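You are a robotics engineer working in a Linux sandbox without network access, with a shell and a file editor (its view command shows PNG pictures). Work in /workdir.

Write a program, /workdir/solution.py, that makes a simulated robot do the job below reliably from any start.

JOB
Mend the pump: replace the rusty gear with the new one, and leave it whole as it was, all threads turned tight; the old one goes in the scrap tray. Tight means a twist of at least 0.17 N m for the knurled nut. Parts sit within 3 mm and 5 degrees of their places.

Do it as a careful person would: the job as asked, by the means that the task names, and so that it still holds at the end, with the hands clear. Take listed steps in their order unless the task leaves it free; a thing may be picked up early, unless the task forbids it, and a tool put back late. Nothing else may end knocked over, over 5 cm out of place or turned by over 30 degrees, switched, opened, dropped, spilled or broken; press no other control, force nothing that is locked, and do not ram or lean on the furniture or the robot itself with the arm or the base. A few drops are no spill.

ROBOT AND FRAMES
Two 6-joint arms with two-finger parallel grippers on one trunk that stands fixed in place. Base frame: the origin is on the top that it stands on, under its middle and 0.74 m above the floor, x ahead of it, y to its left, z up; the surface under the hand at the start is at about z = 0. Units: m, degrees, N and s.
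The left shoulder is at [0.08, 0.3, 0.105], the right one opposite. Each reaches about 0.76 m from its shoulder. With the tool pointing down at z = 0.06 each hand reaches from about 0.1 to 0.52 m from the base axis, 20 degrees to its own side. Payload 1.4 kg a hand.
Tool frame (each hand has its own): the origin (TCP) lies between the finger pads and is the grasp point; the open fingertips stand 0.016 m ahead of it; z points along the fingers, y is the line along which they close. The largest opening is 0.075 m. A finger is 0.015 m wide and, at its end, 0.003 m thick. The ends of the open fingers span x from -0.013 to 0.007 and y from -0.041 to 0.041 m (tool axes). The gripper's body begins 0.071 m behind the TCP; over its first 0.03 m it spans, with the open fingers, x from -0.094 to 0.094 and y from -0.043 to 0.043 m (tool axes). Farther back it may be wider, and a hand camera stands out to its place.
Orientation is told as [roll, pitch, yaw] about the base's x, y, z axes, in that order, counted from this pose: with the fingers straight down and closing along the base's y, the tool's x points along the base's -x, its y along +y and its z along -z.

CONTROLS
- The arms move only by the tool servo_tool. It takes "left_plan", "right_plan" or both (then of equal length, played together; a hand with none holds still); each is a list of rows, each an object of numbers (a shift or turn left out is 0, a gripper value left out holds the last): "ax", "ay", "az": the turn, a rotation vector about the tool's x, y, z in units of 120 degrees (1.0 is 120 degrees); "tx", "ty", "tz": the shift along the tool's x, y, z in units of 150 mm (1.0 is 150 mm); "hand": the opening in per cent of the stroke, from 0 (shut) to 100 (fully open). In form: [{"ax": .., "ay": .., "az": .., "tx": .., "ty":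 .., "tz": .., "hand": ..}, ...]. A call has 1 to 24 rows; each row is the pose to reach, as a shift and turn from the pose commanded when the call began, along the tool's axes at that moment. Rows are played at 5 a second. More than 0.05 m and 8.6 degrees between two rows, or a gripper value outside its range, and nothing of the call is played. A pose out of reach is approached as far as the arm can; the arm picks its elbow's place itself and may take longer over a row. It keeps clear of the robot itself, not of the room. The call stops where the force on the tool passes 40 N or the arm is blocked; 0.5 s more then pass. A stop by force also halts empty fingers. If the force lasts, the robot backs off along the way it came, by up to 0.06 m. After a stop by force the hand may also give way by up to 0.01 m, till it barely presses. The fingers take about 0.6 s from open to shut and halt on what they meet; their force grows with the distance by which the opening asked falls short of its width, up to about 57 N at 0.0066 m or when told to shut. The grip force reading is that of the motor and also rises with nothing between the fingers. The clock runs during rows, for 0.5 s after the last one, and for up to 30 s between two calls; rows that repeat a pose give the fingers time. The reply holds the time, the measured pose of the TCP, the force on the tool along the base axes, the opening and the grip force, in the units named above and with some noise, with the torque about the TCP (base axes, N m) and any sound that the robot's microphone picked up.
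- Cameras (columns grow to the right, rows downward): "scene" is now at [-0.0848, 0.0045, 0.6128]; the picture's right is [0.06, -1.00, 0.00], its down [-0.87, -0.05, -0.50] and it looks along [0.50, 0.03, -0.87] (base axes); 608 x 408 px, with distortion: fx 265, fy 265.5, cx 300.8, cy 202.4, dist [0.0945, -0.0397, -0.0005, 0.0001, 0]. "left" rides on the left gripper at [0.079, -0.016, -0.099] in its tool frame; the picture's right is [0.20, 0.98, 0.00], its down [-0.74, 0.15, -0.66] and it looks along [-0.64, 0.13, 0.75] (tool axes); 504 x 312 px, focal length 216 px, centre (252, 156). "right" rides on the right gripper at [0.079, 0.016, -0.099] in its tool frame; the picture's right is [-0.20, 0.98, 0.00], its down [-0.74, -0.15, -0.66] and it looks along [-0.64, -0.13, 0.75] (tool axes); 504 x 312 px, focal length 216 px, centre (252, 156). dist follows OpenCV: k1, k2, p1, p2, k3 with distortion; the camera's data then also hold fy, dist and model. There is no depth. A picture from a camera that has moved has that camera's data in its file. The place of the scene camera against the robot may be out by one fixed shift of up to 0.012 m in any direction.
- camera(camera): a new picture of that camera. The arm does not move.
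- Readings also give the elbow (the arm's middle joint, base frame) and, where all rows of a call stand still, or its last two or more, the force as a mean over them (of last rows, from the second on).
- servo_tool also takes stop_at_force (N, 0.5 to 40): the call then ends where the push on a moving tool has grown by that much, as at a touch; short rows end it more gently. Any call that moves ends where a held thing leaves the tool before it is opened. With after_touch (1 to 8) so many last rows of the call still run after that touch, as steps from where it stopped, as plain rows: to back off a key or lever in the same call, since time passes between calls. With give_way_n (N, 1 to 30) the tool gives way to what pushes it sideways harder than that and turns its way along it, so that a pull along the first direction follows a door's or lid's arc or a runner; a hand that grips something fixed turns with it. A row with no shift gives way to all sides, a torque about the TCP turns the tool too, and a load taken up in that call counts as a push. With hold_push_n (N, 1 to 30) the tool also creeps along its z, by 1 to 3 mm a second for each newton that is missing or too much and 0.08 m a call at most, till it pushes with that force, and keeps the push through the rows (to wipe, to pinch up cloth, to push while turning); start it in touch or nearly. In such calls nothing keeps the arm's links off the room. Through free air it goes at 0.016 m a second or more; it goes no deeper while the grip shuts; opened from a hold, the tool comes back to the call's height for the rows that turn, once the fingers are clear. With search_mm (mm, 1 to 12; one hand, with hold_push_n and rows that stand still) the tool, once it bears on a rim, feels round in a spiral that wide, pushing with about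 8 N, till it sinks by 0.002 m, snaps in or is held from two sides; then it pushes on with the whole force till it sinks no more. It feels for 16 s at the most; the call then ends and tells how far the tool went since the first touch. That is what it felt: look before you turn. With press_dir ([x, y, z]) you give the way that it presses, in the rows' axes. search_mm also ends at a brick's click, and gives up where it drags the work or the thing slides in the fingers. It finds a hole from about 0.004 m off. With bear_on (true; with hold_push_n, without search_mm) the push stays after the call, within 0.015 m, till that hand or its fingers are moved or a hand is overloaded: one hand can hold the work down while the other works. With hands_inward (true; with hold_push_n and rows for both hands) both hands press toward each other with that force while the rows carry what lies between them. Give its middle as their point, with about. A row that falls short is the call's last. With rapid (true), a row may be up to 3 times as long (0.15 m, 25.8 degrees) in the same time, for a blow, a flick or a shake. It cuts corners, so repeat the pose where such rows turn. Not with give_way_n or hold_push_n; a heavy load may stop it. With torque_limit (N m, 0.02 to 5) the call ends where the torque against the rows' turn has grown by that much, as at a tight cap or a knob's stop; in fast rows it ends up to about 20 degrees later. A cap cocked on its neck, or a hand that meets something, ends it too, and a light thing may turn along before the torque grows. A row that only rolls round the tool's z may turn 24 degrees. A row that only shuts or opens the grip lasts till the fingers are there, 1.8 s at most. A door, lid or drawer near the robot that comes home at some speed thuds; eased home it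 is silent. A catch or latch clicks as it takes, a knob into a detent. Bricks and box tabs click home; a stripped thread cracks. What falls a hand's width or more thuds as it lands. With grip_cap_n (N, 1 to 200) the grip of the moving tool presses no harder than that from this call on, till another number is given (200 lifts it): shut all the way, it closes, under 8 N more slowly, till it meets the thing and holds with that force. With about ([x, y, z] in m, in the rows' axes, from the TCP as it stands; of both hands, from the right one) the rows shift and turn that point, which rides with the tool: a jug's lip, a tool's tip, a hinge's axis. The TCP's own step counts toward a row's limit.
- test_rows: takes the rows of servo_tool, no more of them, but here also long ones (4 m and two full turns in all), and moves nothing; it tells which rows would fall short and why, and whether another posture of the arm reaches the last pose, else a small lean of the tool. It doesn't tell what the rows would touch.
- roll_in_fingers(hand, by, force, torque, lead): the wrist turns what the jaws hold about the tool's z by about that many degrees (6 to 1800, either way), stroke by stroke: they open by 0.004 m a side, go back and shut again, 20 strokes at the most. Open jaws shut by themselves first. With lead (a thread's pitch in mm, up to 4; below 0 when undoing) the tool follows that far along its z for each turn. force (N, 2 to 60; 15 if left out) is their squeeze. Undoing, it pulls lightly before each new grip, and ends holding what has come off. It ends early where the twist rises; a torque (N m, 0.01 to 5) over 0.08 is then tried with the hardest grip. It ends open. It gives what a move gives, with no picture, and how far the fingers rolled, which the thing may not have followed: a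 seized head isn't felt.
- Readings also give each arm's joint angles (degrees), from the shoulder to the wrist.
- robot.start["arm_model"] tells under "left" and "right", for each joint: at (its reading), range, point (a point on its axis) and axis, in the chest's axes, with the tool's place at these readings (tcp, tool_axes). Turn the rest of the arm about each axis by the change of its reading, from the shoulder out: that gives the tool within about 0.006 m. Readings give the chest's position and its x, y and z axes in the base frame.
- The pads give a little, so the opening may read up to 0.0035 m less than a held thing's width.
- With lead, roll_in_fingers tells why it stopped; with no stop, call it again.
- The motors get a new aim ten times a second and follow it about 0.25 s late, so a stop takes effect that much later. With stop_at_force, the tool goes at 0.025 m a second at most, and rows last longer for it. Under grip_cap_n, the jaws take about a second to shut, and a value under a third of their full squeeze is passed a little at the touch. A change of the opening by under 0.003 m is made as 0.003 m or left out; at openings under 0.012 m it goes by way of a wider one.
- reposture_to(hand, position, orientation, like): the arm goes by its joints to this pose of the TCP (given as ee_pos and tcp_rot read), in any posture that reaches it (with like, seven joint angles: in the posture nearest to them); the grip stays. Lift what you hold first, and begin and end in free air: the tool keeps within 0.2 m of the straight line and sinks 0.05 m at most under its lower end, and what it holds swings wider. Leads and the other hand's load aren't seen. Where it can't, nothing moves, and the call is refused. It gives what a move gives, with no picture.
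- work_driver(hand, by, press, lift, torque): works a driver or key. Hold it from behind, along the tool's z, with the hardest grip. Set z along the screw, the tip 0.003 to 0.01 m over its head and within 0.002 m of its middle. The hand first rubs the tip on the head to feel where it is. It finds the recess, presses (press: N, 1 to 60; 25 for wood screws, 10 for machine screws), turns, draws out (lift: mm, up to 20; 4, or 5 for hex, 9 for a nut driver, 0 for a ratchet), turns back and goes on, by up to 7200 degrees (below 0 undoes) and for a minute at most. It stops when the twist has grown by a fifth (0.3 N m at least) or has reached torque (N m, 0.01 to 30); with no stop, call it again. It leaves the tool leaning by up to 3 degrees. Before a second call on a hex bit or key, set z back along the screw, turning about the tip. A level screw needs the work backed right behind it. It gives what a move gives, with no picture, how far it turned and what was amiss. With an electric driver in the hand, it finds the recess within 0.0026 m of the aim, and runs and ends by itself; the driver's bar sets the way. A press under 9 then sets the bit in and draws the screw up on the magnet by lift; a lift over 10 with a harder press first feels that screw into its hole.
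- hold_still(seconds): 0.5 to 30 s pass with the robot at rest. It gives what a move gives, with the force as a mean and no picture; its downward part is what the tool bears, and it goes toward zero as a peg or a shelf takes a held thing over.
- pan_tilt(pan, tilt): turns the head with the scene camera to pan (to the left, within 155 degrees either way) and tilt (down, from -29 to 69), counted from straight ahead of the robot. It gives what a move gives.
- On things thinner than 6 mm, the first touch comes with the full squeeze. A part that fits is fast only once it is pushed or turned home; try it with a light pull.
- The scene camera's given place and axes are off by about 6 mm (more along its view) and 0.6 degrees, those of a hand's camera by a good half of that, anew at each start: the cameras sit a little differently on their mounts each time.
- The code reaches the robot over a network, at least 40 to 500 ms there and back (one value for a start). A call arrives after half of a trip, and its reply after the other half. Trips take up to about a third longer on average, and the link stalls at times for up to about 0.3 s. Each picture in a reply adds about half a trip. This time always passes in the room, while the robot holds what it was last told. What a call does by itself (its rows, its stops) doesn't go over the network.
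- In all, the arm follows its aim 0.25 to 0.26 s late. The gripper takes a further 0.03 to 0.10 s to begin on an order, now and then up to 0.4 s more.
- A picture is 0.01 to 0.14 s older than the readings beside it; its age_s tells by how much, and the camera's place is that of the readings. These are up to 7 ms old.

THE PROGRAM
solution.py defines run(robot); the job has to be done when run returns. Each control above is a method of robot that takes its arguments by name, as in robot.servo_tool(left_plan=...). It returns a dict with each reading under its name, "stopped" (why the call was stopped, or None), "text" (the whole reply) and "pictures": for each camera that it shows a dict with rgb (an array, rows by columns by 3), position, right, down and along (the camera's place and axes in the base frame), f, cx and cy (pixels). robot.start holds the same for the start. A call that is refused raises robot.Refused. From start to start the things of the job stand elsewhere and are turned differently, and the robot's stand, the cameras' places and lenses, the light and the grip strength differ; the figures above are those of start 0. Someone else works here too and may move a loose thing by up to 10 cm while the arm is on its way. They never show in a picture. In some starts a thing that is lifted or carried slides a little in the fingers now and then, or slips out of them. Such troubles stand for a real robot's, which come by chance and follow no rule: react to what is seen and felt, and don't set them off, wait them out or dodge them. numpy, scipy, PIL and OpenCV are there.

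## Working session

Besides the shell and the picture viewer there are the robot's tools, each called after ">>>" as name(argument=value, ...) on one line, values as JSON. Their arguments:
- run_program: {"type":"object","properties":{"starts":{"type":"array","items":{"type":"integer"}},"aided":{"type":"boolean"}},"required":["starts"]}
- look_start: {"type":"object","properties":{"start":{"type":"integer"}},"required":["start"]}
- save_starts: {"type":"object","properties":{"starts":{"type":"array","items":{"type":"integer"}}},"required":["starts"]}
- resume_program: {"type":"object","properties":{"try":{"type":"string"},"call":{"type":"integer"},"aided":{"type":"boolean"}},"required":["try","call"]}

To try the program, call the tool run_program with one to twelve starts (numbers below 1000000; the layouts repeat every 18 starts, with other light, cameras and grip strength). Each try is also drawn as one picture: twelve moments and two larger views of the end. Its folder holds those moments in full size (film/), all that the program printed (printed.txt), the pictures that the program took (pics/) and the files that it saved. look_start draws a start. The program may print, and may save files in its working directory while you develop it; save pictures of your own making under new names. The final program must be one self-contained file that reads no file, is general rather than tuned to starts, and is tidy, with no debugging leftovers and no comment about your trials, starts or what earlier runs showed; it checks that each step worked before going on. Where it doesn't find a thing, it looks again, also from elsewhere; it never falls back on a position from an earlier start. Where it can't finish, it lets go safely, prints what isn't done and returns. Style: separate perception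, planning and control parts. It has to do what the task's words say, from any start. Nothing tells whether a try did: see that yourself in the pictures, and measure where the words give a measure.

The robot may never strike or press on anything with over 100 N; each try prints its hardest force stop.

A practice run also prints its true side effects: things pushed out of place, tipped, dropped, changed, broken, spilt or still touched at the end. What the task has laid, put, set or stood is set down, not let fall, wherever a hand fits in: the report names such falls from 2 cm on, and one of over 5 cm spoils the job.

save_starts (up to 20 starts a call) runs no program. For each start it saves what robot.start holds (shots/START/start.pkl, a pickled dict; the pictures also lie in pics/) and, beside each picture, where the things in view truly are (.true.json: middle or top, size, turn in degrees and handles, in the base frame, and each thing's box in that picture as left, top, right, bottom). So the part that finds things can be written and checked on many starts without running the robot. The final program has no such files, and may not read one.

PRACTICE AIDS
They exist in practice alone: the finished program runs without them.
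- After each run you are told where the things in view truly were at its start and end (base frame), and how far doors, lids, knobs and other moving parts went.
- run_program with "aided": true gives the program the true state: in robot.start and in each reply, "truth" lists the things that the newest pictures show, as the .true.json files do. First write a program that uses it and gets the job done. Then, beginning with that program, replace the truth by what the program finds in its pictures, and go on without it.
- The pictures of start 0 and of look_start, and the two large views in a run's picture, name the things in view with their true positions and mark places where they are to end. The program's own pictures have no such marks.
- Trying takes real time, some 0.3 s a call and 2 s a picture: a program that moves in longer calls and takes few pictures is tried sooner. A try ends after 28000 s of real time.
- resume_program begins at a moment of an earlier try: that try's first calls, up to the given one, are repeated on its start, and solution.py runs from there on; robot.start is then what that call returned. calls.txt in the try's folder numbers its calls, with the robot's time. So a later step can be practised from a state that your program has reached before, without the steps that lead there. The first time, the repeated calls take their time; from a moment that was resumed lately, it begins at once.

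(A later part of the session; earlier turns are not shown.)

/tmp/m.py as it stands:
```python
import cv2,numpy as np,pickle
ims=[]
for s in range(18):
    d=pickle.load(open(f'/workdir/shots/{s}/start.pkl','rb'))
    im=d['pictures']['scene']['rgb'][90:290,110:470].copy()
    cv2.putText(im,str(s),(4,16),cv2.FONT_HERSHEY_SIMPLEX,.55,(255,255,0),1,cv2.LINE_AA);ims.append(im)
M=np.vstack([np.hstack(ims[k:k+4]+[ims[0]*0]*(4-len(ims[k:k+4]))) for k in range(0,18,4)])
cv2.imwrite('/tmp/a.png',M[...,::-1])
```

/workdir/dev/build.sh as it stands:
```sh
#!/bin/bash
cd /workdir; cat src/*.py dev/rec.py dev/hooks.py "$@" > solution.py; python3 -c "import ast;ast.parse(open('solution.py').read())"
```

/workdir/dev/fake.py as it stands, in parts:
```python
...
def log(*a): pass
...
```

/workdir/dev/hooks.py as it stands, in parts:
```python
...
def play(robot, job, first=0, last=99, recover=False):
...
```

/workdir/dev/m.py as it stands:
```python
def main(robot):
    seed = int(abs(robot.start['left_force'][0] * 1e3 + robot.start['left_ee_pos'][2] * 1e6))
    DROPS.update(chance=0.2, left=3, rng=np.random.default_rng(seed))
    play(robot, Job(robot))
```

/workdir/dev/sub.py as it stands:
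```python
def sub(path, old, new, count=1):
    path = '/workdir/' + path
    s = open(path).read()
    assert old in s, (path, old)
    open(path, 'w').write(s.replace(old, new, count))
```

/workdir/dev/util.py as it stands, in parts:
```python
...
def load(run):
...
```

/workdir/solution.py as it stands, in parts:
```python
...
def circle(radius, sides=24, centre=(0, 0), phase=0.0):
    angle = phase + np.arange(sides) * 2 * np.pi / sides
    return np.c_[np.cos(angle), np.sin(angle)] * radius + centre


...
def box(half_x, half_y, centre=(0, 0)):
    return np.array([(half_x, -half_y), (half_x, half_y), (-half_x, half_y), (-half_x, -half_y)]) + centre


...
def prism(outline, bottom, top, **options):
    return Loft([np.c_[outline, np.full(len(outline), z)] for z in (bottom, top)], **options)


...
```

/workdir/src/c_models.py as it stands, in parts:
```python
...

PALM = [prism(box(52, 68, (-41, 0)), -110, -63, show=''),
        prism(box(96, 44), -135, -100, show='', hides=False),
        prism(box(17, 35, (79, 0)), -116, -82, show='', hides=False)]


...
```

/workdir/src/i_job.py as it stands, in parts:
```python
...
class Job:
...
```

View /workdir/runs/030_start25/film/09_809s.png

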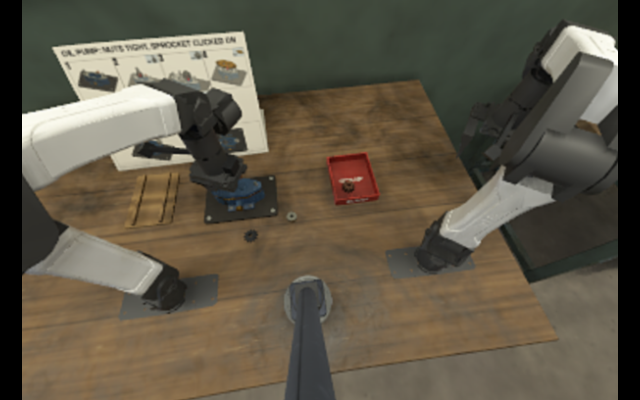

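View /workdir/runs/030_start25/film.png

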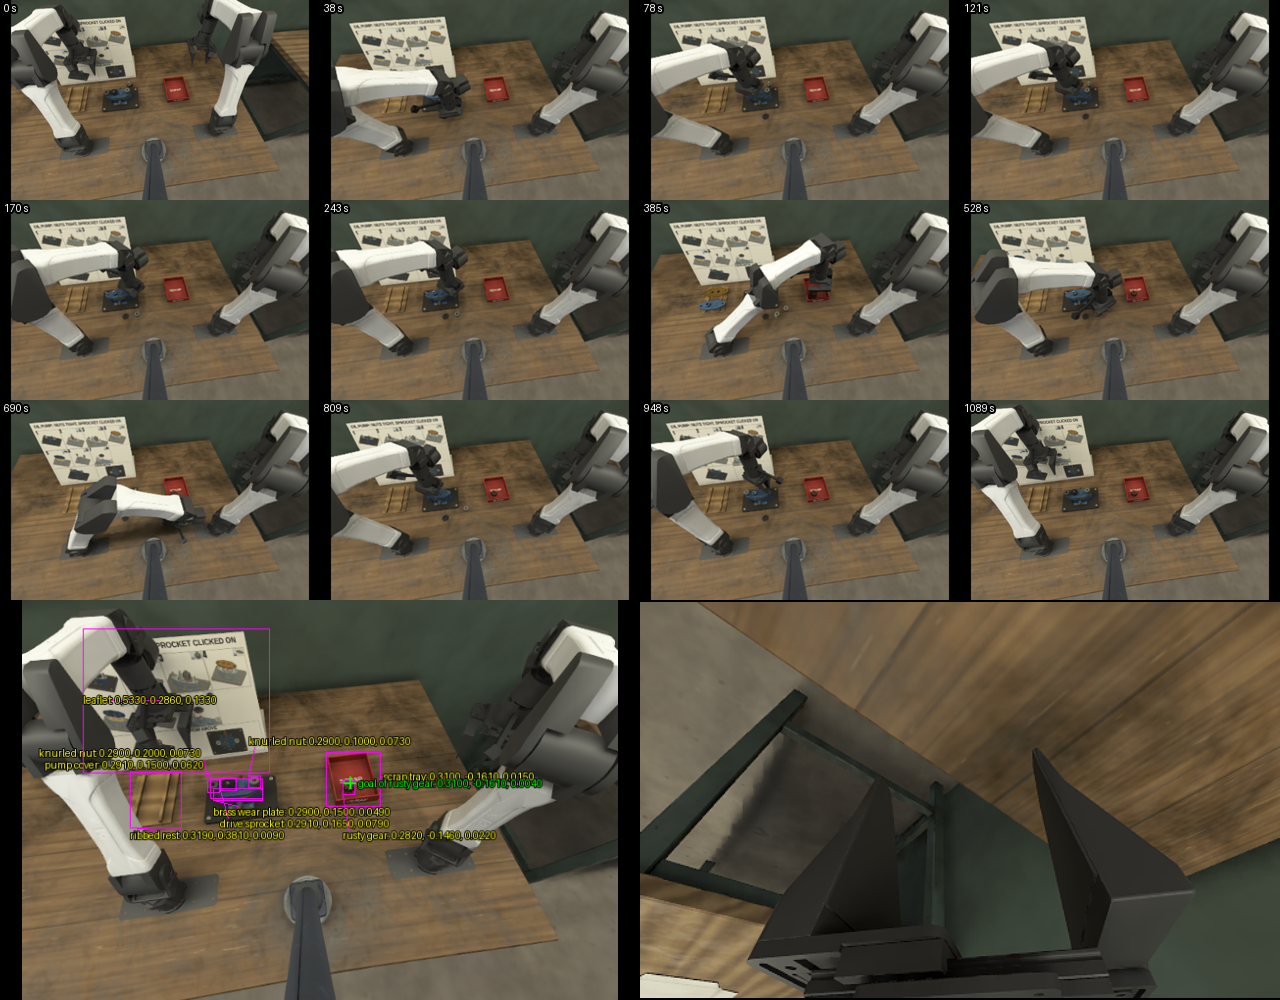

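```bash
cd /workdir && cat > /tmp/e.py <<'E'
exec(open('/workdir/dev/sub.py').read())
sub('src/c_models.py', """        prism(box(17, 35, (79, 0)), -116, -82, show='', hides=False)]
""", """        prism(box(17, 35, (79, 0)), -116, -82, show='', hides=False),
        prism(circle(66, 8, (-44, 0)), -250, -140, show='', hides=False)]
""")
sub('src/c_models.py', "PALM = [prism(", "# The gripper's body, its slide, the camera, and the room that the wrist may take up.\nPALM = [prism(")
E
python3 /tmp/e.py
cat > dev/final.sh <<'E'
#!/bin/bash
cd /workdir; cat src/*.py | grep -v '#dev$' > solution.py; python3 -c "import ast;ast.parse(open('solution.py').read())"
grep -n 'log(\|#dev\|truth\|open(' solution.py | grep -v 'np.log('; awk 'length > 125 {print FILENAME": "FNR": "length}' solution.py; wc -l solution.py
E
chmod +x dev/final.sh; dev/build.sh dev/m.py; cat dev/fake.py; time OMP_NUM_THREADS=1 python3 dev/fake.py "range(18)" 2>&1 | tail -30; python3 -m pyflakes --version; python3 -m pylint --version; python3 -m pycodestyle --version
```

```text
"""Offline smoke test: an ideal arm, no pictures."""
exec(open('/workdir/dev/ld.py').read())
import time, json
def log(*a): pass
class Fake:
    class Refused(Exception): pass
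    def __init__(s,n):
        s.start=pickle.load(open(f'/workdir/shots/{n}/start.pkl','rb')); s.r=dict(s.start); s.C={k:Chain(s.start,k) for k in ('left','right')}
        s.q={k:np.array(s.start[k+'_joint angles'])[JOINTS]*DEG for k in s.C}; s.log=[]; s.n=0
    def test_rows(s,**kw): return {'text':''}
    def pan_tilt(s,**kw): pass
    def camera(s,**kw): return s.start
    def servo_tool(s,**kw):
        side='left' if 'left_plan' in kw else 'right'; C=s.C[side]; T0=C.forward(s.q[side]); r=dict(s.r)
        for w in kw[side+'_plan']:
            T=T0@pose(np.array([w['tx'],w['ty'],w['tz']])*.15,turn(np.array([w['ax'],w['ay'],w['az']])*120*DEG)); s.q[side]=C.inverse(T,s.q[side])
            if 'hand' in w: r[side+'_opening']=w['hand']*.00075
        a=np.zeros(7); a[JOINTS]=s.q[side]/DEG; r[side+'_joint angles']=a; r[side+'_ee_pos']=T[:3,3]; r[side+'_tcp_rot']=Rotation.from_matrix(T[:3,:3]@TOOL_DOWN).as_euler('xyz',degrees=True)
        r['stopped']=None; r['text']=''; s.r=r; return r
def setup(n):
    R=Fake(n); M=Mechanic(R); M.survey(); B=M.bench
    d={t['name']:t for t in json.load(open(f'/workdir/shots/{n}/pics/000_scene.true.json'))['things'] if 'centre' in t}
    B.new_gear.place=pose(d['new gear']['centre'][:2]+[0]); B.pump.place=B.pump_mean=pose(d['pump cover']['centre'][:2]+[0])
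    return M,B,M.planner,M.hand
def tr(M,T,o=None):
    P,H=M.planner,M.hand; t=time.time(); load=[(M.held.shape,M.hold)] if M.held else []
    p=P.route(T,load,o or H.opening); H.follow(p,{0:o} if o else None); return f'{len(p)}r/{time.time()-t:.1f}s'
if sys.argv[0].endswith('fake.py'):
  for n in eval(sys.argv[1]):
    M,B,P,H=setup(n); out=[n]; t0=time.time()
    out.append(tr(M,P.viewpoint(B.new_gear.place[:3,3])))
    for part in (B.sprocket,*B.nuts,B.cover,B.plate,B.old_gear):
        if part in B.nuts:
            w=[P.stroke(M.stud(part),z,z+.0015) for z in (0,.008)]; out.append([round((b-a)/DEG) for a,b in w]); g=pointing_down(apply(part.seat,part.pinch.tcp),w[-1][1])
        else: g=P.mounted_grip(part,part.pinch).tool
        if part is B.sprocket: P.mounted_grip(part,SPROCKET_HUB)
        if P.viewpoint(apply(B.pump.place@part.seat,part.middle),0,.055) is None: out.append('NOVIEW')
        tr(M,backed(B.pump.place@g,.027),part.pinch.snug); M.take(part,part.pinch,inv(g)@part.seat); part.mounted=False
        H.go(backed(B.pump.place@g,part.mouth-part.seat[2,3]+.004),ease=True)
        if part is B.old_gear:
            T=P.into_tray(part,M.pinch,M.hold); out+=['tray',round(180-tilt_of(T)/DEG),tr(M,moved(T,UP*.045))]
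        else:
            pl,on=P.parking(part,M.pinch,M.hold); out+=[(pl[:3,3]*1e3).round().astype(int).tolist(),round(yaw_of(pl)/DEG)]; tr(M,moved(pl@inv(M.hold),UP*.03)); part.place=pl
        M.held=None; H.go(backed(H.pose,.02),ease=True)
    for part in (B.new_gear,B.plate,B.cover,*B.nuts,B.sprocket):
        t=time.time(); g=P.best_grip(part,True); hold=inv(g.tool)@part.place; s=P.seating(part,g.pinch,hold,part.approach)
        out+=['|',part.name[:5],f'p{part.pinches.index(g.pinch)} z{hold[2,3]*1e3:.1f} l{lean_of(hold)/DEG:.0f} o{g.opening*1e3:.0f}','NOSEAT' if s is None else round(heading(s@inv(hold))/DEG)]
        part.place=None; part.mounted=True
    print(*out,f'{time.time()-t0:.0f}s',flush=True)
0 15r/0.1s [224, 150, 0] 0 [180, 180] [236, 90, 0] 0 [180, 180] [176, 102, 0] 0 [324, 381, 17] 0 [404, 381, 17] 0 tray 12 27r/0.2s | new g p0 z37.5 l0 o27 -24 | wear  p0 z9.8 l0 o72 -90 | cover p0 z18.8 l0 o66 -90 | first p0 z28.0 l0 o40 60 | secon p0 z28.0 l0 o40 60 | sproc p0 z16.3 l0 o50 -90 3s
1 5r/0.0s [224, 150, 0] 0 [180, 180] [236, 90, 0] 0 [180, 180] [176, 102, 0] 0 [343, 391, 17] -1 [422, 390, 17] -1 tray 0 22r/0.2s | new g p0 z37.5 l0 o27 -51 | wear  p0 z9.8 l0 o72 -90 | cover p0 z18.8 l0 o66 -90 | first p0 z28.0 l0 o40 60 | secon p0 z28.0 l0 o40 60 | sproc p0 z16.3 l0 o50 -90 3s
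2 11r/0.0s [224, 150, 0] 0 [180, 180] [236, 90, 0] 0 [180, 180] [176, 102, 0] 0 [335, 399, 17] 0 [415, 399, 17] 0 tray 12 27r/0.2s | new g p0 z37.5 l0 o27 -45 | wear  p0 z9.8 l0 o72 -90 | cover p0 z18.8 l0 o66 -90 | first p0 z28.0 l0 o40 60 | secon p0 z28.0 l0 o40 60 | sproc p0 z16.3 l0 o50 -90 3s
3 14r/0.2s [224, 150, 0] 0 [180, 180] [236, 90, 0] 0 [180, 180] [176, 102, 0] 0 [340, 383, 17] 0 [420, 382, 17] 0 tray 12 27r/0.2s | new g p0 z37.5 l0 o27 -24 | wear  p0 z9.8 l0 o72 -90 | cover p0 z18.8 l0 o66 -90 | first p0 z28.0 l0 o40 60 | secon p0 z28.0 l0 o40 60 | sproc p0 z16.3 l0 o50 -90 4s
4 7r/0.0s [176, 126, 0] 0 [180, 180] [188, 66, 0] -45 [180, 180] [152, 30, 0] 0 [284, 389, 17] 179 [364, 388, 17] 179 tray 0 22r/0.2s | new g p0 z37.5 l0 o27 -30 | wear  p0 z9.8 l0 o72 -90 | cover p0 z18.8 l0 o66 -90 | first p0 z28.0 l0 o40 60 | secon p0 z28.0 l0 o40 60 | sproc p0 z16.3 l0 o50 -90 3s
5 8r/0.0s [224, 150, 0] 0 [180, 180] [236, 90, 0] 0 [180, 180] [176, 102, 0] 0 [346, 378, 17] 0 [426, 378, 17] 0 tray 12 27r/0.2s | new g p0 z37.5 l0 o27 -51 | wear  p0 z9.8 l0 o72 -90 | cover p0 z18.8 l0 o66 -90 | first p0 z28.0 l0 o40 60 | secon p0 z28.0 l0 o40 60 | sproc p0 z16.3 l0 o50 -90 3s
6 12r/0.0s [176, 126, 0] 0 [180, 180] [188, 66, 0] -45 [180, 180] [152, 30, 0] 0 [295, 388, 17] 0 [375, 388, 17] 0 tray 8 27r/0.3s | new g p0 z37.5 l0 o27 -24 | wear  p0 z9.8 l0 o72 -90 | cover p0 z18.8 l0 o66 -90 | first p0 z28.0 l0 o40 60 | secon p0 z28.0 l0 o40 60 | sproc p0 z16.3 l0 o50 -90 3s
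7 8r/0.0s [176, 126, 0] 0 [180, 180] [188, 66, 0] -45 [180, 180] [152, 30, 0] 0 [281, 393, 17] 1 [361, 394, 17] 1 tray 4 27r/0.2s | new g p0 z37.5 l0 o27 -24 | wear  p0 z9.8 l0 o72 -90 | cover p0 z18.8 l0 o66 -90 | first p0 z28.0 l0 o40 60 | secon p0 z28.0 l0 o40 60 | sproc p0 z16.3 l0 o50 -90 3s
8 7r/0.0s [224, 150, 0] 0 [180, 180] [236, 90, 0] 0 [180, 180] [176, 102, 0] 0 [333, 388, 17] 0 [413, 388, 17] 0 tray 12 27r/0.2s | new g p0 z37.5 l0 o27 -36 | wear  p0 z9.8 l0 o72 -90 | cover p0 z18.8 l0 o66 -90 | first p0 z28.0 l0 o40 60 | secon p0 z28.0 l0 o40 60 | sproc p0 z16.3 l0 o50 -90 3s
9 17r/0.3s [224, 54, 0] 0 [180, 180] [236, -6, 0] 0 [180, 90] [236, 114, 0] 0 [345, 296, 17] 0 [425, 296, 17] 0 tray 28 26r/0.2s | new g p1 z20.8 l0 o50 NOSEAT | wear  p0 z9.8 l0 o72 -90 | cover p0 z18.8 l0 o66 -90 | first p0 z28.0 l0 o40 60 | secon p0 z28.0 l0 o40 60 | sproc p0 z16.3 l0 o50 -90 5s
10 14r/0.2s [224, 150, 0] 0 [180, 180] [236, 90, 0] 0 [180, 180] [176, 102, 0] 0 [325, 384, 17] 0 [405, 384, 17] 0 tray 8 27r/0.3s | new g p0 z37.5 l0 o27 -45 | wear  p0 z9.8 l0 o72 -90 | cover p0 z18.8 l0 o66 -90 | first p0 z28.0 l0 o40 60 | secon p0 z28.0 l0 o40 60 | sproc p0 z16.3 l0 o50 -90 3s
11 12r/0.0s [224, 150, 0] 0 [180, 180] [236, 90, 0] 0 [180, 180] [176, 102, 0] 0 [322, 399, 17] 1 [402, 400, 17] 1 tray 8 27r/0.2s | new g p0 z37.5 l0 o27 -24 | wear  p0 z9.8 l0 o72 -90 | cover p0 z18.8 l0 o66 -90 | first p0 z28.0 l0 o40 60 | secon p0 z28.0 l0 o40 60 | sproc p0 z16.3 l0 o50 -90 3s
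12 12r/0.0s [224, 90, 0] 0 [180, 180] [236, -30, 0] 0 [180, 90] [164, 78, 0] -45 [334, 291, 17] 0 [414, 291, 17] 0 tray 8 26r/0.2s | new g p0 z37.5 l0 o27 -24 | wear  p0 z9.8 l0 o72 -90 | cover p0 z18.8 l0 o66 -90 | first p0 z28.0 l0 o40 60 | secon p0 z28.0 l0 o40 60 | sproc p0 z16.3 l0 o50 -90 3s
13 15r/0.2s [224, 150, 0] 0 [180, 180] [236, 90, 0] 0 [180, 180] [176, 102, 0] 0 [328, 373, 17] 180 [408, 373, 17] 180 tray 8 27r/0.3s | new g p0 z37.5 l0 o27 -24 | wear  p0 z9.8 l0 o72 -90 | cover p0 z18.8 l0 o66 -90 | first p0 z28.0 l0 o40 60 | secon p0 z28.0 l0 o40 60 | sproc p0 z16.3 l0 o50 -90 4s
14 12r/0.0s [224, 150, 0] 0 [180, 180] [236, 90, 0] 0 [180, 180] [176, 102, 0] 0 [330, 378, 17] -1 [410, 377, 17] -1 tray 12 27r/0.2s | new g p0 z37.5 l0 o27 -24 | wear  p0 z9.8 l0 o72 -90 | cover p0 z18.8 l0 o66 -90 | first p0 z28.0 l0 o40 60 | secon p0 z28.0 l0 o40 60 | sproc p0 z16.3 l0 o50 -90 3s
15 16r/0.2s [224, 102, 0] 0 [180, 180] [236, 42, 0] 0 [180, 180] [236, 162, 0] 0 [327, 337, 17] 0 [407, 337, 17] 0 tray 20 26r/0.2s | new g p0 z37.5 l0 o27 -24 | wear  p0 z9.8 l0 o72 -90 | cover p0 z18.8 l0 o66 -90 | first p0 z28.0 l0 o40 60 | secon p0 z28.0 l0 o40 60 | sproc p0 z16.3 l0 o50 -90 4s
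16 9r/0.0s [224, 66, 0] 0 [180, 180] [236, 186, 0] 0 [180, 180] [164, 78, 0] 0 [337, 393, 17] 0 [417, 394, 17] 0 tray 8 27r/0.3s | new g p0 z37.5 l0 o27 -45 | wear  p0 z9.8 l0 o72 -90 | cover p0 z18.8 l0 o66 -90 | first p0 z28.0 l0 o40 60 | secon p0 z28.0 l0 o40 60 | sproc p0 z16.3 l0 o50 -90 3s
17 15r/0.3s [224, 102, 0] 0 [180, 180] [236, 42, 0] 0 [180, 180] [236, 162, 0] 0 [336, 336, 17] 1 [416, 337, 17] 1 tray 20 26r/0.2s | new g p0 z37.5 l0 o27 -24 | wear  p0 z9.8 l0 o72 -90 | cover p0 z18.8 l0 o66 -90 | first p0 z28.0 l0 o40 60 | secon p0 z28.0 l0 o40 60 | sproc p0 z16.3 l0 o50 -90 4s
real	1m29.362s
user	1m28.910s
sys	0m0.359s
python3.13: No module named pyflakes
python3.13: No module named pylint
python3.13: No module named pycodestyle
```

```bash
cd /workdir && grep -n "grip new gear\|parking new\|DONE" runs/028_start9/log.txt runs/030_start27/log.txt | cut -c1-200; python3 - <<'E'
import json
for n in range(18):
    d={t['name']:t for t in json.load(open(f'/workdir/shots/{n}/pics/000_scene.true.json'))['things'] if 'centre' in t}
    print(n,{k:d[k]['centre'][:2] for k in ('new gear','pump cover','scrap tray','leaflet') if k in d})
E
```

```text
runs/028_start9/log.txt:181:172 grip new gear pinch 1 lean 0.0 tool tilt 0.0 heading 46.51 o 50.0
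runs/028_start9/log.txt:190:182 parking new gear [164.  54.   0.] tilt 0.0 lean 0.45
runs/028_start9/log.txt:196:191 grip new gear pinch 0 lean 0.0 tool tilt 0.0 heading -73.34 o 27.0
runs/028_start9/log.txt:465:444 DONE 828.5
runs/030_start27/log.txt:188:176 grip new gear pinch 1 lean 0.0 tool tilt 0.0 heading 44.68 o 50.0
runs/030_start27/log.txt:197:185 parking new gear [224. 138.   0.] tilt 0.0 lean 0.24
runs/030_start27/log.txt:203:195 grip new gear pinch 0 lean 0.0 tool tilt 0.0 heading -45.06 o 27.0
runs/030_start27/log.txt:229:217 grip new gear pinch 0 lean 0.0 tool tilt 0.0 heading -50.56 o 27.0
0 {'new gear': [0.226, -0.095], 'pump cover': [0.34, 0.15], 'scrap tray': [0.36, -0.16], 'leaflet': [0.578, 0.244]}
1 {'new gear': [0.427, 0.154], 'pump cover': [0.34, 0.15], 'scrap tray': [0.244, -0.094], 'leaflet': [0.628, 0.184]}
2 {'new gear': [0.362, 0.007], 'pump cover': [0.34, 0.15], 'scrap tray': [0.36, -0.16], 'leaflet': [0.632, 0.069]}
3 {'new gear': [0.25, 0.02], 'pump cover': [0.34, 0.15], 'scrap tray': [0.36, -0.16], 'leaflet': [0.62, 0.153]}
4 {'new gear': [0.414, 0.114], 'pump cover': [0.29, 0.15], 'scrap tray': [0.178, -0.09], 'leaflet': [0.574, 0.225]}
5 {'new gear': [0.239, 0.238], 'pump cover': [0.34, 0.15], 'scrap tray': [0.36, -0.16], 'leaflet': [0.616, 0.18]}
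6 {'new gear': [0.287, -0.022], 'pump cover': [0.29, 0.15], 'scrap tray': [0.31, -0.16], 'leaflet': [0.519, 0.154]}
7 {'new gear': [0.38, 0.1], 'pump cover': [0.29, 0.15], 'scrap tray': [0.31, -0.16], 'leaflet': [0.527, 0.274]}
8 {'new gear': [0.279, 0.276], 'pump cover': [0.34, 0.15], 'scrap tray': [0.36, -0.16], 'leaflet': [0.599, 0.185]}
9 {'new gear': [0.286, -0.159], 'pump cover': [0.34, 0.05], 'scrap tray': [0.36, -0.26], 'leaflet': [0.623, 0.087]}
10 {'new gear': [0.294, 0.01], 'pump cover': [0.34, 0.15], 'scrap tray': [0.36, -0.16], 'leaflet': [0.629, 0.093]}
11 {'new gear': [0.308, -0.04], 'pump cover': [0.34, 0.15], 'scrap tray': [0.36, -0.16], 'leaflet': [0.584, 0.05]}
12 {'new gear': [0.208, 0.023], 'pump cover': [0.34, 0.05], 'scrap tray': [0.376, -0.121], 'leaflet': [0.583, 0.102]}
13 {'new gear': [0.25, -0.045], 'pump cover': [0.34, 0.15], 'scrap tray': [0.36, -0.16], 'leaflet': [0.56, 0.023]}
14 {'new gear': [0.187, 0.044], 'pump cover': [0.34, 0.15], 'scrap tray': [0.36, -0.16], 'leaflet': [0.624, 0.267]}
15 {'new gear': [0.245, -0.048], 'pump cover': [0.34, 0.1], 'scrap tray': [0.36, -0.21], 'leaflet': [0.625, 0.015]}
16 {'new gear': [0.203, 0.134], 'pump cover': [0.34, 0.15], 'scrap tray': [0.36, -0.16], 'leaflet': [0.599, 0.116]}
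17 {'new gear': [0.288, -0.058], 'pump cover': [0.34, 0.1], 'scrap tray': [0.36, -0.21], 'leaflet': [0.59, -0.012]}
```

```bash
cd /workdir && dev/final.sh
```

```text
solution.py: 978: 128
solution.py: 1039: 127
solution.py: 1102: 126
solution.py: 1110: 127
solution.py: 1126: 130
solution.py: 1130: 130
solution.py: 1142: 126
solution.py: 1147: 127
solution.py: 1176: 126
solution.py: 1572: 126
solution.py: 2336: 128
2546 solution.py
```

>>> run_program(starts=[54,55,56,57,58,59,60,61,62,63,64,65])

```text
start 54: the program ran to its end; ended at 833 s after 450 calls; force stops 0; side effects: none; picture: runs/031_start54/film.png
truly, at the start (base frame, m): new gear middle [0.226, -0.095, 0.018], turned 155.0 degrees; brass wear plate middle [0.34, 0.15, 0.049], turned -90.0 degrees; pump cover middle [0.34, 0.15, 0.062], turned -90.0 degrees; knurled nut middle [0.34, 0.2, 0.073], turned -90.0 degrees; knurled nut middle [0.34, 0.1, 0.073], turned -90.0 degrees; drive sprocket middle [0.34, 0.165, 0.079], turned -90.0 degrees; scrap tray top [0.36, -0.16, 0.004], turned -90.0 degrees; ribbed rest middle [0.37, 0.385, 0.009], turned -90.0 degrees; scrap tray middle [0.36, -0.16, 0.015], turned -90.0 degrees; leaflet middle [0.578, 0.244, 0.133], turned -85.0 degrees
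truly, at the end (base frame, m): long drive gear middle [0.34, 0.165, 0.056], turned -90.0 degrees; brass wear plate middle [0.34, 0.151, 0.049], turned -90.0 degrees; pump cover middle [0.34, 0.15, 0.062], turned -90.0 degrees; knurled nut middle [0.34, 0.2, 0.073], turned 164.0 degrees; knurled nut middle [0.34, 0.1, 0.073], turned 23.0 degrees; drive sprocket middle [0.34, 0.165, 0.079], turned -90.0 degrees; rusty gear middle [0.333, -0.147, 0.022], turned -4.0 degrees; scrap tray top [0.36, -0.16, 0.004], turned -90.0 degrees; ribbed rest middle [0.37, 0.385, 0.009], turned -90.0 degrees; leaflet middle [0.578, 0.244, 0.133], turned -85.0 degrees; scrap tray middle [0.36, -0.16, 0.015], turned -90.0 degrees
The pump is mended.

start 55: the program ran to its end; ended at 789 s after 418 calls; force stops 0; side effects: none; picture: runs/031_start55/film.png
truly, at the start (base frame, m): new gear middle [0.427, 0.154, 0.018], turned 35.0 degrees; brass wear plate middle [0.34, 0.15, 0.049], turned -90.0 degrees; pump cover middle [0.34, 0.15, 0.062], turned -90.0 degrees; knurled nut middle [0.34, 0.2, 0.073], turned -90.0 degrees; knurled nut middle [0.34, 0.1, 0.073], turned -90.0 degrees; drive sprocket middle [0.34, 0.165, 0.079], turned -90.0 degrees; scrap tray top [0.244, -0.094, 0.004], turned -7.0 degrees; ribbed rest middle [0.37, 0.385, 0.009], turned -90.0 degrees; leaflet middle [0.628, 0.184, 0.133], turned -96.0 degrees; scrap tray middle [0.244, -0.094, 0.015], turned -7.0 degrees
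truly, at the end (base frame, m): long drive gear middle [0.34, 0.165, 0.056], turned -89.0 degrees; brass wear plate middle [0.34, 0.15, 0.049], turned -90.0 degrees; pump cover middle [0.34, 0.151, 0.062], turned -90.0 degrees; knurled nut middle [0.34, 0.2, 0.073], turned 141.0 degrees; knurled nut middle [0.34, 0.1, 0.073], turned -5.0 degrees; drive sprocket middle [0.34, 0.165, 0.079], turned -90.0 degrees; rusty gear middle [0.234, -0.062, 0.022], turned -39.0 degrees; scrap tray top [0.244, -0.094, 0.004], turned -7.0 degrees; ribbed rest middle [0.37, 0.385, 0.009], turned -90.0 degrees; leaflet middle [0.628, 0.184, 0.133], turned -96.0 degrees; scrap tray middle [0.244, -0.094, 0.015], turned -7.0 degrees
The pump is mended.

start 56: the program ran to its end; ended at 868 s after 414 calls; force stops 0; side effects: none; picture: runs/031_start56/film.png
truly, at the start (base frame, m): new gear middle [0.362, 0.007, 0.018], turned 58.0 degrees; brass wear plate middle [0.34, 0.15, 0.049], turned -90.0 degrees; pump cover middle [0.34, 0.15, 0.062], turned -90.0 degrees; knurled nut middle [0.34, 0.2, 0.073], turned -90.0 degrees; knurled nut middle [0.34, 0.1, 0.073], turned -90.0 degrees; drive sprocket middle [0.34, 0.165, 0.079], turned -90.0 degrees; scrap tray top [0.36, -0.16, 0.004], turned -90.0 degrees; ribbed rest middle [0.37, 0.385, 0.009], turned -90.0 degrees; scrap tray middle [0.36, -0.16, 0.015], turned -90.0 degrees; leaflet middle [0.632, 0.069, 0.133], turned -91.0 degrees
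truly, at the end (base frame, m): long drive gear middle [0.34, 0.165, 0.056], turned -89.0 degrees; brass wear plate middle [0.34, 0.15, 0.049], turned -90.0 degrees; pump cover middle [0.34, 0.15, 0.062], turned -90.0 degrees; knurled nut middle [0.34, 0.2, 0.073], turned 168.0 degrees; knurled nut middle [0.34, 0.1, 0.073], turned 177.0 degrees; drive sprocket middle [0.34, 0.165, 0.079], turned -90.0 degrees; rusty gear middle [0.331, -0.145, 0.022], turned -5.0 degrees; scrap tray top [0.36, -0.16, 0.004], turned -90.0 degrees; ribbed rest middle [0.37, 0.385, 0.009], turned -90.0 degrees; scrap tray middle [0.36, -0.16, 0.015], turned -90.0 degrees; leaflet middle [0.632, 0.069, 0.133], turned -91.0 degrees
The pump is mended.

start 57: the program ran to its end; ended at 848 s after 455 calls; force stops 0; side effects: none; picture: runs/031_start57/film.png
truly, at the start (base frame, m): new gear middle [0.25, 0.02, 0.018], turned -172.0 degrees; brass wear plate middle [0.34, 0.15, 0.049], turned -90.0 degrees; pump cover middle [0.34, 0.15, 0.062], turned -90.0 degrees; knurled nut middle [0.34, 0.2, 0.073], turned -90.0 degrees; knurled nut middle [0.34, 0.1, 0.073], turned -90.0 degrees; drive sprocket middle [0.34, 0.165, 0.079], turned -90.0 degrees; scrap tray top [0.36, -0.16, 0.004], turned -90.0 degrees; ribbed rest middle [0.37, 0.385, 0.009], turned -90.0 degrees; scrap tray middle [0.36, -0.16, 0.015], turned -90.0 degrees; leaflet middle [0.62, 0.153, 0.133], turned -86.0 degrees
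truly, at the end (base frame, m): long drive gear middle [0.34, 0.166, 0.056], turned -90.0 degrees; brass wear plate middle [0.34, 0.15, 0.049], turned -90.0 degrees; pump cover middle [0.34, 0.15, 0.062], turned -90.0 degrees; knurled nut middle [0.34, 0.2, 0.073], turned 166.0 degrees; knurled nut middle [0.34, 0.1, 0.073], turned 15.0 degrees; drive sprocket middle [0.34, 0.166, 0.079], turned -90.0 degrees; rusty gear middle [0.329, -0.141, 0.022], turned -4.0 degrees; scrap tray top [0.36, -0.16, 0.004], turned -90.0 degrees; ribbed rest middle [0.37, 0.385, 0.009], turned -90.0 degrees; leaflet middle [0.62, 0.153, 0.133], turned -86.0 degrees; scrap tray middle [0.36, -0.16, 0.015], turned -90.0 degrees
The pump is mended.

start 58: the program ran to its end; ended at 989 s after 439 calls; force stops 0; side effects: none; picture: runs/031_start58/film.png
truly, at the start (base frame, m): new gear middle [0.414, 0.114, 0.018], turned 41.0 degrees; brass wear plate middle [0.29, 0.15, 0.049], turned -90.0 degrees; pump cover middle [0.29, 0.15, 0.062], turned -90.0 degrees; knurled nut middle [0.29, 0.2, 0.073], turned -90.0 degrees; knurled nut middle [0.29, 0.1, 0.073], turned -90.0 degrees; drive sprocket middle [0.29, 0.165, 0.079], turned -90.0 degrees; scrap tray top [0.178, -0.09, 0.004], turned -86.0 degrees; ribbed rest middle [0.32, 0.385, 0.009], turned -90.0 degrees; leaflet middle [0.574, 0.225, 0.133], turned -86.0 degrees; scrap tray middle [0.178, -0.09, 0.015], turned -86.0 degrees
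truly, at the end (base frame, m): long drive gear middle [0.29, 0.165, 0.056], turned -90.0 degrees; brass wear plate middle [0.29, 0.15, 0.049], turned -89.0 degrees; pump cover middle [0.29, 0.15, 0.062], turned -90.0 degrees; knurled nut middle [0.29, 0.2, 0.073], turned 135.0 degrees; knurled nut middle [0.29, 0.1, 0.073], turned 169.0 degrees; drive sprocket middle [0.29, 0.165, 0.079], turned -90.0 degrees; rusty gear middle [0.148, -0.077, 0.022], turned -53.0 degrees; scrap tray top [0.178, -0.09, 0.004], turned -86.0 degrees; ribbed rest middle [0.32, 0.385, 0.009], turned -90.0 degrees; leaflet middle [0.574, 0.225, 0.133], turned -86.0 degrees; scrap tray middle [0.178, -0.09, 0.015], turned -86.0 degrees
The pump is mended.

start 59: the program ran to its end; ended at 761 s after 412 calls; force stops 0; side effects: none; picture: runs/031_start59/film.png
truly, at the start (base frame, m): new gear middle [0.239, 0.238, 0.018], turned -14.0 degrees; brass wear plate middle [0.34, 0.15, 0.049], turned -90.0 degrees; pump cover middle [0.34, 0.15, 0.062], turned -90.0 degrees; knurled nut middle [0.34, 0.2, 0.073], turned -90.0 degrees; knurled nut middle [0.34, 0.1, 0.073], turned -90.0 degrees; drive sprocket middle [0.34, 0.165, 0.079], turned -90.0 degrees; scrap tray top [0.36, -0.16, 0.004], turned -90.0 degrees; ribbed rest middle [0.37, 0.385, 0.009], turned -90.0 degrees; scrap tray middle [0.36, -0.16, 0.015], turned -90.0 degrees; leaflet middle [0.616, 0.18, 0.133], turned -94.0 degrees
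truly, at the end (base frame, m): long drive gear middle [0.34, 0.165, 0.056], turned -90.0 degrees; brass wear plate middle [0.34, 0.15, 0.049], turned -90.0 degrees; pump cover middle [0.339, 0.15, 0.062], turned -90.0 degrees; knurled nut middle [0.34, 0.2, 0.073], turned 175.0 degrees; knurled nut middle [0.34, 0.1, 0.073], turned 9.0 degrees; drive sprocket middle [0.34, 0.165, 0.079], turned -90.0 degrees; rusty gear middle [0.332, -0.147, 0.022], turned -1.0 degrees; scrap tray top [0.36, -0.16, 0.004], turned -90.0 degrees; ribbed rest middle [0.37, 0.385, 0.009], turned -90.0 degrees; leaflet middle [0.616, 0.18, 0.133], turned -94.0 degrees; scrap tray middle [0.36, -0.16, 0.015], turned -90.0 degrees
The pump is mended.

start 60: the program ran to its end; ended at 937 s after 457 calls; force stops 0; side effects: none; picture: runs/031_start60/film.png
truly, at the start (base frame, m): new gear middle [0.287, -0.022, 0.018], turned -128.0 degrees; brass wear plate middle [0.29, 0.15, 0.049], turned -90.0 degrees; pump cover middle [0.29, 0.15, 0.062], turned -90.0 degrees; knurled nut middle [0.29, 0.2, 0.073], turned -90.0 degrees; knurled nut middle [0.29, 0.1, 0.073], turned -90.0 degrees; drive sprocket middle [0.29, 0.165, 0.079], turned -90.0 degrees; scrap tray top [0.31, -0.16, 0.004], turned -90.0 degrees; ribbed rest middle [0.32, 0.385, 0.009], turned -90.0 degrees; leaflet middle [0.519, 0.154, 0.133], turned -90.0 degrees; scrap tray middle [0.31, -0.16, 0.015], turned -90.0 degrees
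truly, at the end (base frame, m): long drive gear middle [0.29, 0.165, 0.056], turned -90.0 degrees; brass wear plate middle [0.29, 0.15, 0.049], turned 90.0 degrees; pump cover middle [0.291, 0.15, 0.062], turned -90.0 degrees; knurled nut middle [0.29, 0.2, 0.073], turned 122.0 degrees; knurled nut middle [0.29, 0.1, 0.073], turned 173.0 degrees; drive sprocket middle [0.29, 0.165, 0.079], turned -90.0 degrees; rusty gear middle [0.279, -0.144, 0.022], turned 28.0 degrees; scrap tray top [0.31, -0.16, 0.004], turned -90.0 degrees; ribbed rest middle [0.32, 0.385, 0.009], turned -90.0 degrees; leaflet middle [0.519, 0.154, 0.133], turned -90.0 degrees; scrap tray middle [0.31, -0.16, 0.015], turned -90.0 degrees
Trying to scrap the rusty gear: the rusty gear does not go down into the tray.
Trying to put on the wear plate: the wear plate slipped from the fingers.
The pump is mended.

start 61: the program ran to its end; ended at 859 s after 443 calls; force stops 0; side effects: none; picture: runs/031_start61/film.png
truly, at the start (base frame, m): new gear middle [0.38, 0.1, 0.018], turned 161.0 degrees; brass wear plate middle [0.29, 0.15, 0.049], turned -90.0 degrees; pump cover middle [0.29, 0.15, 0.062], turned -90.0 degrees; knurled nut middle [0.29, 0.2, 0.073], turned -90.0 degrees; knurled nut middle [0.29, 0.1, 0.073], turned -90.0 degrees; drive sprocket middle [0.29, 0.165, 0.079], turned -90.0 degrees; scrap tray top [0.31, -0.16, 0.004], turned -90.0 degrees; leaflet middle [0.527, 0.274, 0.133], turned -88.0 degrees; ribbed rest middle [0.32, 0.385, 0.009], turned -90.0 degrees; scrap tray middle [0.31, -0.16, 0.015], turned -90.0 degrees
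truly, at the end (base frame, m): long drive gear middle [0.29, 0.165, 0.056], turned -91.0 degrees; brass wear plate middle [0.29, 0.15, 0.049], turned -90.0 degrees; pump cover middle [0.291, 0.15, 0.062], turned -90.0 degrees; knurled nut middle [0.29, 0.2, 0.073], turned -15.0 degrees; knurled nut middle [0.29, 0.1, 0.073], turned 171.0 degrees; drive sprocket middle [0.29, 0.165, 0.079], turned -90.0 degrees; rusty gear middle [0.282, -0.144, 0.022], turned -12.0 degrees; scrap tray top [0.31, -0.16, 0.004], turned -90.0 degrees; leaflet middle [0.527, 0.274, 0.133], turned -88.0 degrees; ribbed rest middle [0.32, 0.385, 0.009], turned -90.0 degrees; scrap tray middle [0.31, -0.16, 0.015], turned -90.0 degrees
Trying to put on the cover: the cover slipped from the fingers.
The pump is mended.

start 62: the program ran to its end; ended at 934 s after 508 calls; force stops 1, the hardest at 40 N; side effects: none; picture: runs/031_start62/film.png
truly, at the start (base frame, m): new gear middle [0.279, 0.276, 0.018], turned -150.0 degrees; brass wear plate middle [0.34, 0.15, 0.049], turned -90.0 degrees; pump cover middle [0.34, 0.15, 0.062], turned -90.0 degrees; knurled nut middle [0.34, 0.2, 0.073], turned -90.0 degrees; knurled nut middle [0.34, 0.1, 0.073], turned -90.0 degrees; drive sprocket middle [0.34, 0.165, 0.079], turned -90.0 degrees; scrap tray top [0.36, -0.16, 0.004], turned -90.0 degrees; ribbed rest middle [0.37, 0.385, 0.009], turned -90.0 degrees; scrap tray middle [0.36, -0.16, 0.015], turned -90.0 degrees; leaflet middle [0.599, 0.185, 0.133], turned -93.0 degrees
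truly, at the end (base frame, m): long drive gear middle [0.34, 0.165, 0.056], turned -85.0 degrees; brass wear plate middle [0.341, 0.15, 0.049], turned -90.0 degrees; pump cover middle [0.34, 0.15, 0.062], turned -90.0 degrees; knurled nut middle [0.34, 0.2, 0.073], turned 9.0 degrees; knurled nut middle [0.34, 0.1, 0.073], turned 174.0 degrees; drive sprocket middle [0.34, 0.165, 0.079], turned -90.0 degrees; rusty gear middle [0.333, -0.144, 0.022], turned -4.0 degrees; scrap tray top [0.36, -0.16, 0.004], turned -90.0 degrees; ribbed rest middle [0.37, 0.385, 0.009], turned -90.0 degrees; leaflet middle [0.599, 0.185, 0.133], turned -93.0 degrees; scrap tray middle [0.36, -0.16, 0.015], turned -90.0 degrees
Trying to screw on the first nut: the first nut slipped from the fingers.
Trying to screw on the first nut: the fingers lost the first nut.
The pump is mended.

start 63: the program ran to its end; ended at 910 s after 469 calls; force stops 0; side effects: none; picture: runs/031_start63/film.png
truly, at the start (base frame, m): new gear middle [0.286, -0.159, 0.018], turned 51.0 degrees; brass wear plate middle [0.34, 0.05, 0.049], turned -90.0 degrees; pump cover middle [0.34, 0.05, 0.062], turned -90.0 degrees; knurled nut middle [0.34, 0.1, 0.073], turned -90.0 degrees; knurled nut middle [0.34, 0.0, 0.073], turned -90.0 degrees; drive sprocket middle [0.34, 0.065, 0.079], turned -90.0 degrees; scrap tray top [0.36, -0.26, 0.004], turned -90.0 degrees; ribbed rest middle [0.37, 0.285, 0.009], turned -90.0 degrees; scrap tray middle [0.36, -0.26, 0.015], turned -90.0 degrees; leaflet middle [0.623, 0.087, 0.133], turned -91.0 degrees
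truly, at the end (base frame, m): long drive gear middle [0.34, 0.065, 0.056], turned -89.0 degrees; brass wear plate middle [0.34, 0.05, 0.049], turned -90.0 degrees; pump cover middle [0.341, 0.05, 0.062], turned -90.0 degrees; knurled nut middle [0.34, 0.1, 0.073], turned 34.0 degrees; knurled nut middle [0.34, 0.0, 0.073], turned 158.0 degrees; drive sprocket middle [0.34, 0.065, 0.079], turned -90.0 degrees; rusty gear middle [0.334, -0.251, 0.022], turned -5.0 degrees; scrap tray top [0.36, -0.26, 0.004], turned -90.0 degrees; ribbed rest middle [0.37, 0.285, 0.009], turned -90.0 degrees; scrap tray middle [0.36, -0.26, 0.015], turned -90.0 degrees; leaflet middle [0.623, 0.087, 0.133], turned -91.0 degrees
The pump is mended.

start 64: the program ran to its end; ended at 882 s after 480 calls; force stops 0; side effects: none; picture: runs/031_start64/film.png
truly, at the start (base frame, m): new gear middle [0.294, 0.01, 0.018], turned 116.0 degrees; brass wear plate middle [0.34, 0.15, 0.049], turned -90.0 degrees; pump cover middle [0.34, 0.15, 0.062], turned -90.0 degrees; knurled nut middle [0.34, 0.2, 0.073], turned -90.0 degrees; knurled nut middle [0.34, 0.1, 0.073], turned -90.0 degrees; drive sprocket middle [0.34, 0.165, 0.079], turned -90.0 degrees; scrap tray top [0.36, -0.16, 0.004], turned -90.0 degrees; ribbed rest middle [0.37, 0.385, 0.009], turned -90.0 degrees; scrap tray middle [0.36, -0.16, 0.015], turned -90.0 degrees; leaflet middle [0.629, 0.093, 0.133], turned -98.0 degrees
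truly, at the end (base frame, m): long drive gear middle [0.34, 0.165, 0.056], turned -91.0 degrees; brass wear plate middle [0.34, 0.15, 0.049], turned -90.0 degrees; pump cover middle [0.34, 0.15, 0.062], turned -90.0 degrees; knurled nut middle [0.34, 0.2, 0.073], turned 128.0 degrees; knurled nut middle [0.34, 0.1, 0.073], turned 29.0 degrees; drive sprocket middle [0.34, 0.165, 0.079], turned -90.0 degrees; rusty gear middle [0.336, -0.148, 0.022], turned -2.0 degrees; scrap tray top [0.36, -0.16, 0.004], turned -90.0 degrees; ribbed rest middle [0.37, 0.385, 0.009], turned -90.0 degrees; leaflet middle [0.629, 0.093, 0.133], turned -98.0 degrees; scrap tray middle [0.36, -0.16, 0.015], turned -90.0 degrees
Trying to take off the wear plate: the wear plate slipped from the fingers.
The pump is mended.

start 65: the program ran to its end; ended at 789 s after 417 calls; force stops 0; side effects: none; picture: runs/031_start65/film.png
truly, at the start (base frame, m): new gear middle [0.308, -0.04, 0.018], turned -119.0 degrees; brass wear plate middle [0.34, 0.15, 0.049], turned -90.0 degrees; pump cover middle [0.34, 0.15, 0.062], turned -90.0 degrees; knurled nut middle [0.34, 0.2, 0.073], turned -90.0 degrees; knurled nut middle [0.34, 0.1, 0.073], turned -90.0 degrees; drive sprocket middle [0.34, 0.165, 0.079], turned -90.0 degrees; scrap tray top [0.36, -0.16, 0.004], turned -90.0 degrees; ribbed rest middle [0.37, 0.385, 0.009], turned -90.0 degrees; scrap tray middle [0.36, -0.16, 0.015], turned -90.0 degrees; leaflet middle [0.584, 0.05, 0.133], turned -86.0 degrees
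truly, at the end (base frame, m): long drive gear middle [0.34, 0.165, 0.056], turned -89.0 degrees; brass wear plate middle [0.34, 0.15, 0.049], turned -90.0 degrees; pump cover middle [0.341, 0.15, 0.062], turned -90.0 degrees; knurled nut middle [0.34, 0.2, 0.073], turned 156.0 degrees; knurled nut middle [0.34, 0.1, 0.073], turned 19.0 degrees; drive sprocket middle [0.34, 0.165, 0.079], turned -90.0 degrees; rusty gear middle [0.333, -0.144, 0.022], turned -4.0 degrees; scrap tray top [0.36, -0.16, 0.004], turned -90.0 degrees; ribbed rest middle [0.37, 0.385, 0.009], turned -90.0 degrees; leaflet middle [0.584, 0.05, 0.133], turned -86.0 degrees; scrap tray middle [0.36, -0.16, 0.015], turned -90.0 degrees
The pump is mended.
```

```bash
cd /workdir && cp solution.py dev/final_031.py; head -5 runs/031_start62/calls.txt | cut -c1-300; grep -n -i "stop" runs/031_start62/calls.txt | cut -c1-300 | head; ls runs/031_start62/pics | wc -l; ls runs/031_start62/pics | tail -5
cat > /tmp/q.py <<'E'
import pickle,glob,re
for f in sorted(glob.glob('/workdir/runs/0[23][80]_start*/log.pkl')):
    L=[e for e in pickle.load(open(f,'rb')) if e[0]!='note']
    txt=open(f.replace('log.pkl','log.txt')).read()
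    steps=[(int(m.group(1)),int(m.group(2))) for m in re.finditer(r'^(\d+) ===== (\d+)',txt,re.M)]
    out=[];last={}
    for n,(a,b,r) in enumerate(L):
        st=max([k for c,k in steps if c<=n],default=0)
        for t in r.get('truth') or []:
            for nm,tag in (('long drive gear','D'),('new gear','N'),('rusty gear','O')):
                if t['name']==nm and 'yaw' in t:
                    if tag!='D' and not (0.02<t['foot_top_z'][0]<0.03): continue
                    y=round((t['yaw']+(90 if tag=='D' else 0)+18)%36-18)
                    if last.get(tag)!=y: out.append(f'{tag}{y:+d}@{st}'); last[tag]=y
    print(f.split('/')[-2],' '.join(out), re.findall(r'drive gear (\S+ \S+)',txt))
E
python3 /tmp/q.py
```

```text
1 4.0 s servo_tool
2 6.2 s servo_tool
3 6.3 s camera
4 10.0 s servo_tool
5 10.1 s camera
196
541_left.png
548_left.json
548_left.png
561_left.json
561_left.png
028_start0 D+0@1 O+0@7 N+0@9 ['18.23 0.64']
028_start10 D+0@1 O+0@7 D-1@7 N+0@9 D+0@10 ['17.63 0.71']
028_start12 D+0@1 O+0@7 D-1@9 N+1@9 D+0@14 ['17.55 0.68']
028_start13 D+0@0 O+0@7 N+0@9 D+1@14 ['18.09 0.65']
028_start15 D+0@1 O+0@7 O-7@8 N+0@9 ['18.45 0.67']
028_start16 D+0@1 O+0@7 O+1@8 D-1@8 O-1@8 N+1@9 ['17.64 0.74']
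028_start19 D+0@1 O+0@7 D-1@9 N+2@9 N+1@10 N+2@11 D+0@11 D-1@14 D+0@14 ['18.31 0.75']
028_start4 D+0@1 O+1@7 D-1@8 N+1@9 ['17.27 0.62']
028_start5 D+0@1 O+0@7 O-2@8 N+0@9 ['18.26 0.74']
028_start6 D+0@1 O+0@7 D-1@7 N+1@9 ['17.1 0.66']
028_start7 D+0@1 O+0@7 D-1@8 O-11@8 []
028_start9 D+0@1 O+0@7 O-7@8 N+0@9 D+2@11 N+1@11 ['18.32 0.67']
030_start20 D+0@1 D-1@6 O+1@7 D+0@7 D-1@7 N+1@9 ['16.73 0.69']
030_start21 D+0@1 O+0@7 D+1@8 O+1@8 N-1@9 ['18.65 0.74']
030_start22 D+0@1 O+0@6 O-17@8 N+0@9 ['18.26 0.71']
030_start23 D+0@1 D-1@3 O+0@7 D+0@8 N+0@9 ['18.42 0.68']
030_start24 D+0@1 O+0@7 D+1@8 N-1@9 ['19.09 0.72']
030_start25 D+0@1 D-1@3 O+0@7 D+0@8 N+1@9 ['17.5 0.73']
030_start26 D+0@1 O+0@7 D-1@7 O-4@8 D-2@9 D-1@9 N+1@9 ['17.16 0.69', '17.32 0.68']
030_start27 D+0@1 O+0@7 O+1@8 O-7@8 N+1@9 ['18.16 0.58', '17.44 0.58']
030_start28 D+0@1 D-1@6 O+0@7 N+1@9 D+0@10 D-1@14 ['17.45 0.69']
030_start29 D+0@1 O+0@7 N+1@9 ['17.56 0.73', '17.69 0.7']
030_start30 D+0@1 O+0@7 N+0@9 ['18.76 0.64', '18.56 0.63', '18.29 0.69']
030_start31 D+0@1 O+0@7 O+1@8 O-5@8 N+1@9 ['17.73 0.71']
```

```bash
cd /workdir && cat > dev/plain.py <<'E'
def main(robot):
    play(robot, Job(robot))
E
dev/build.sh dev/plain.py
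```

```text
(no output)
```

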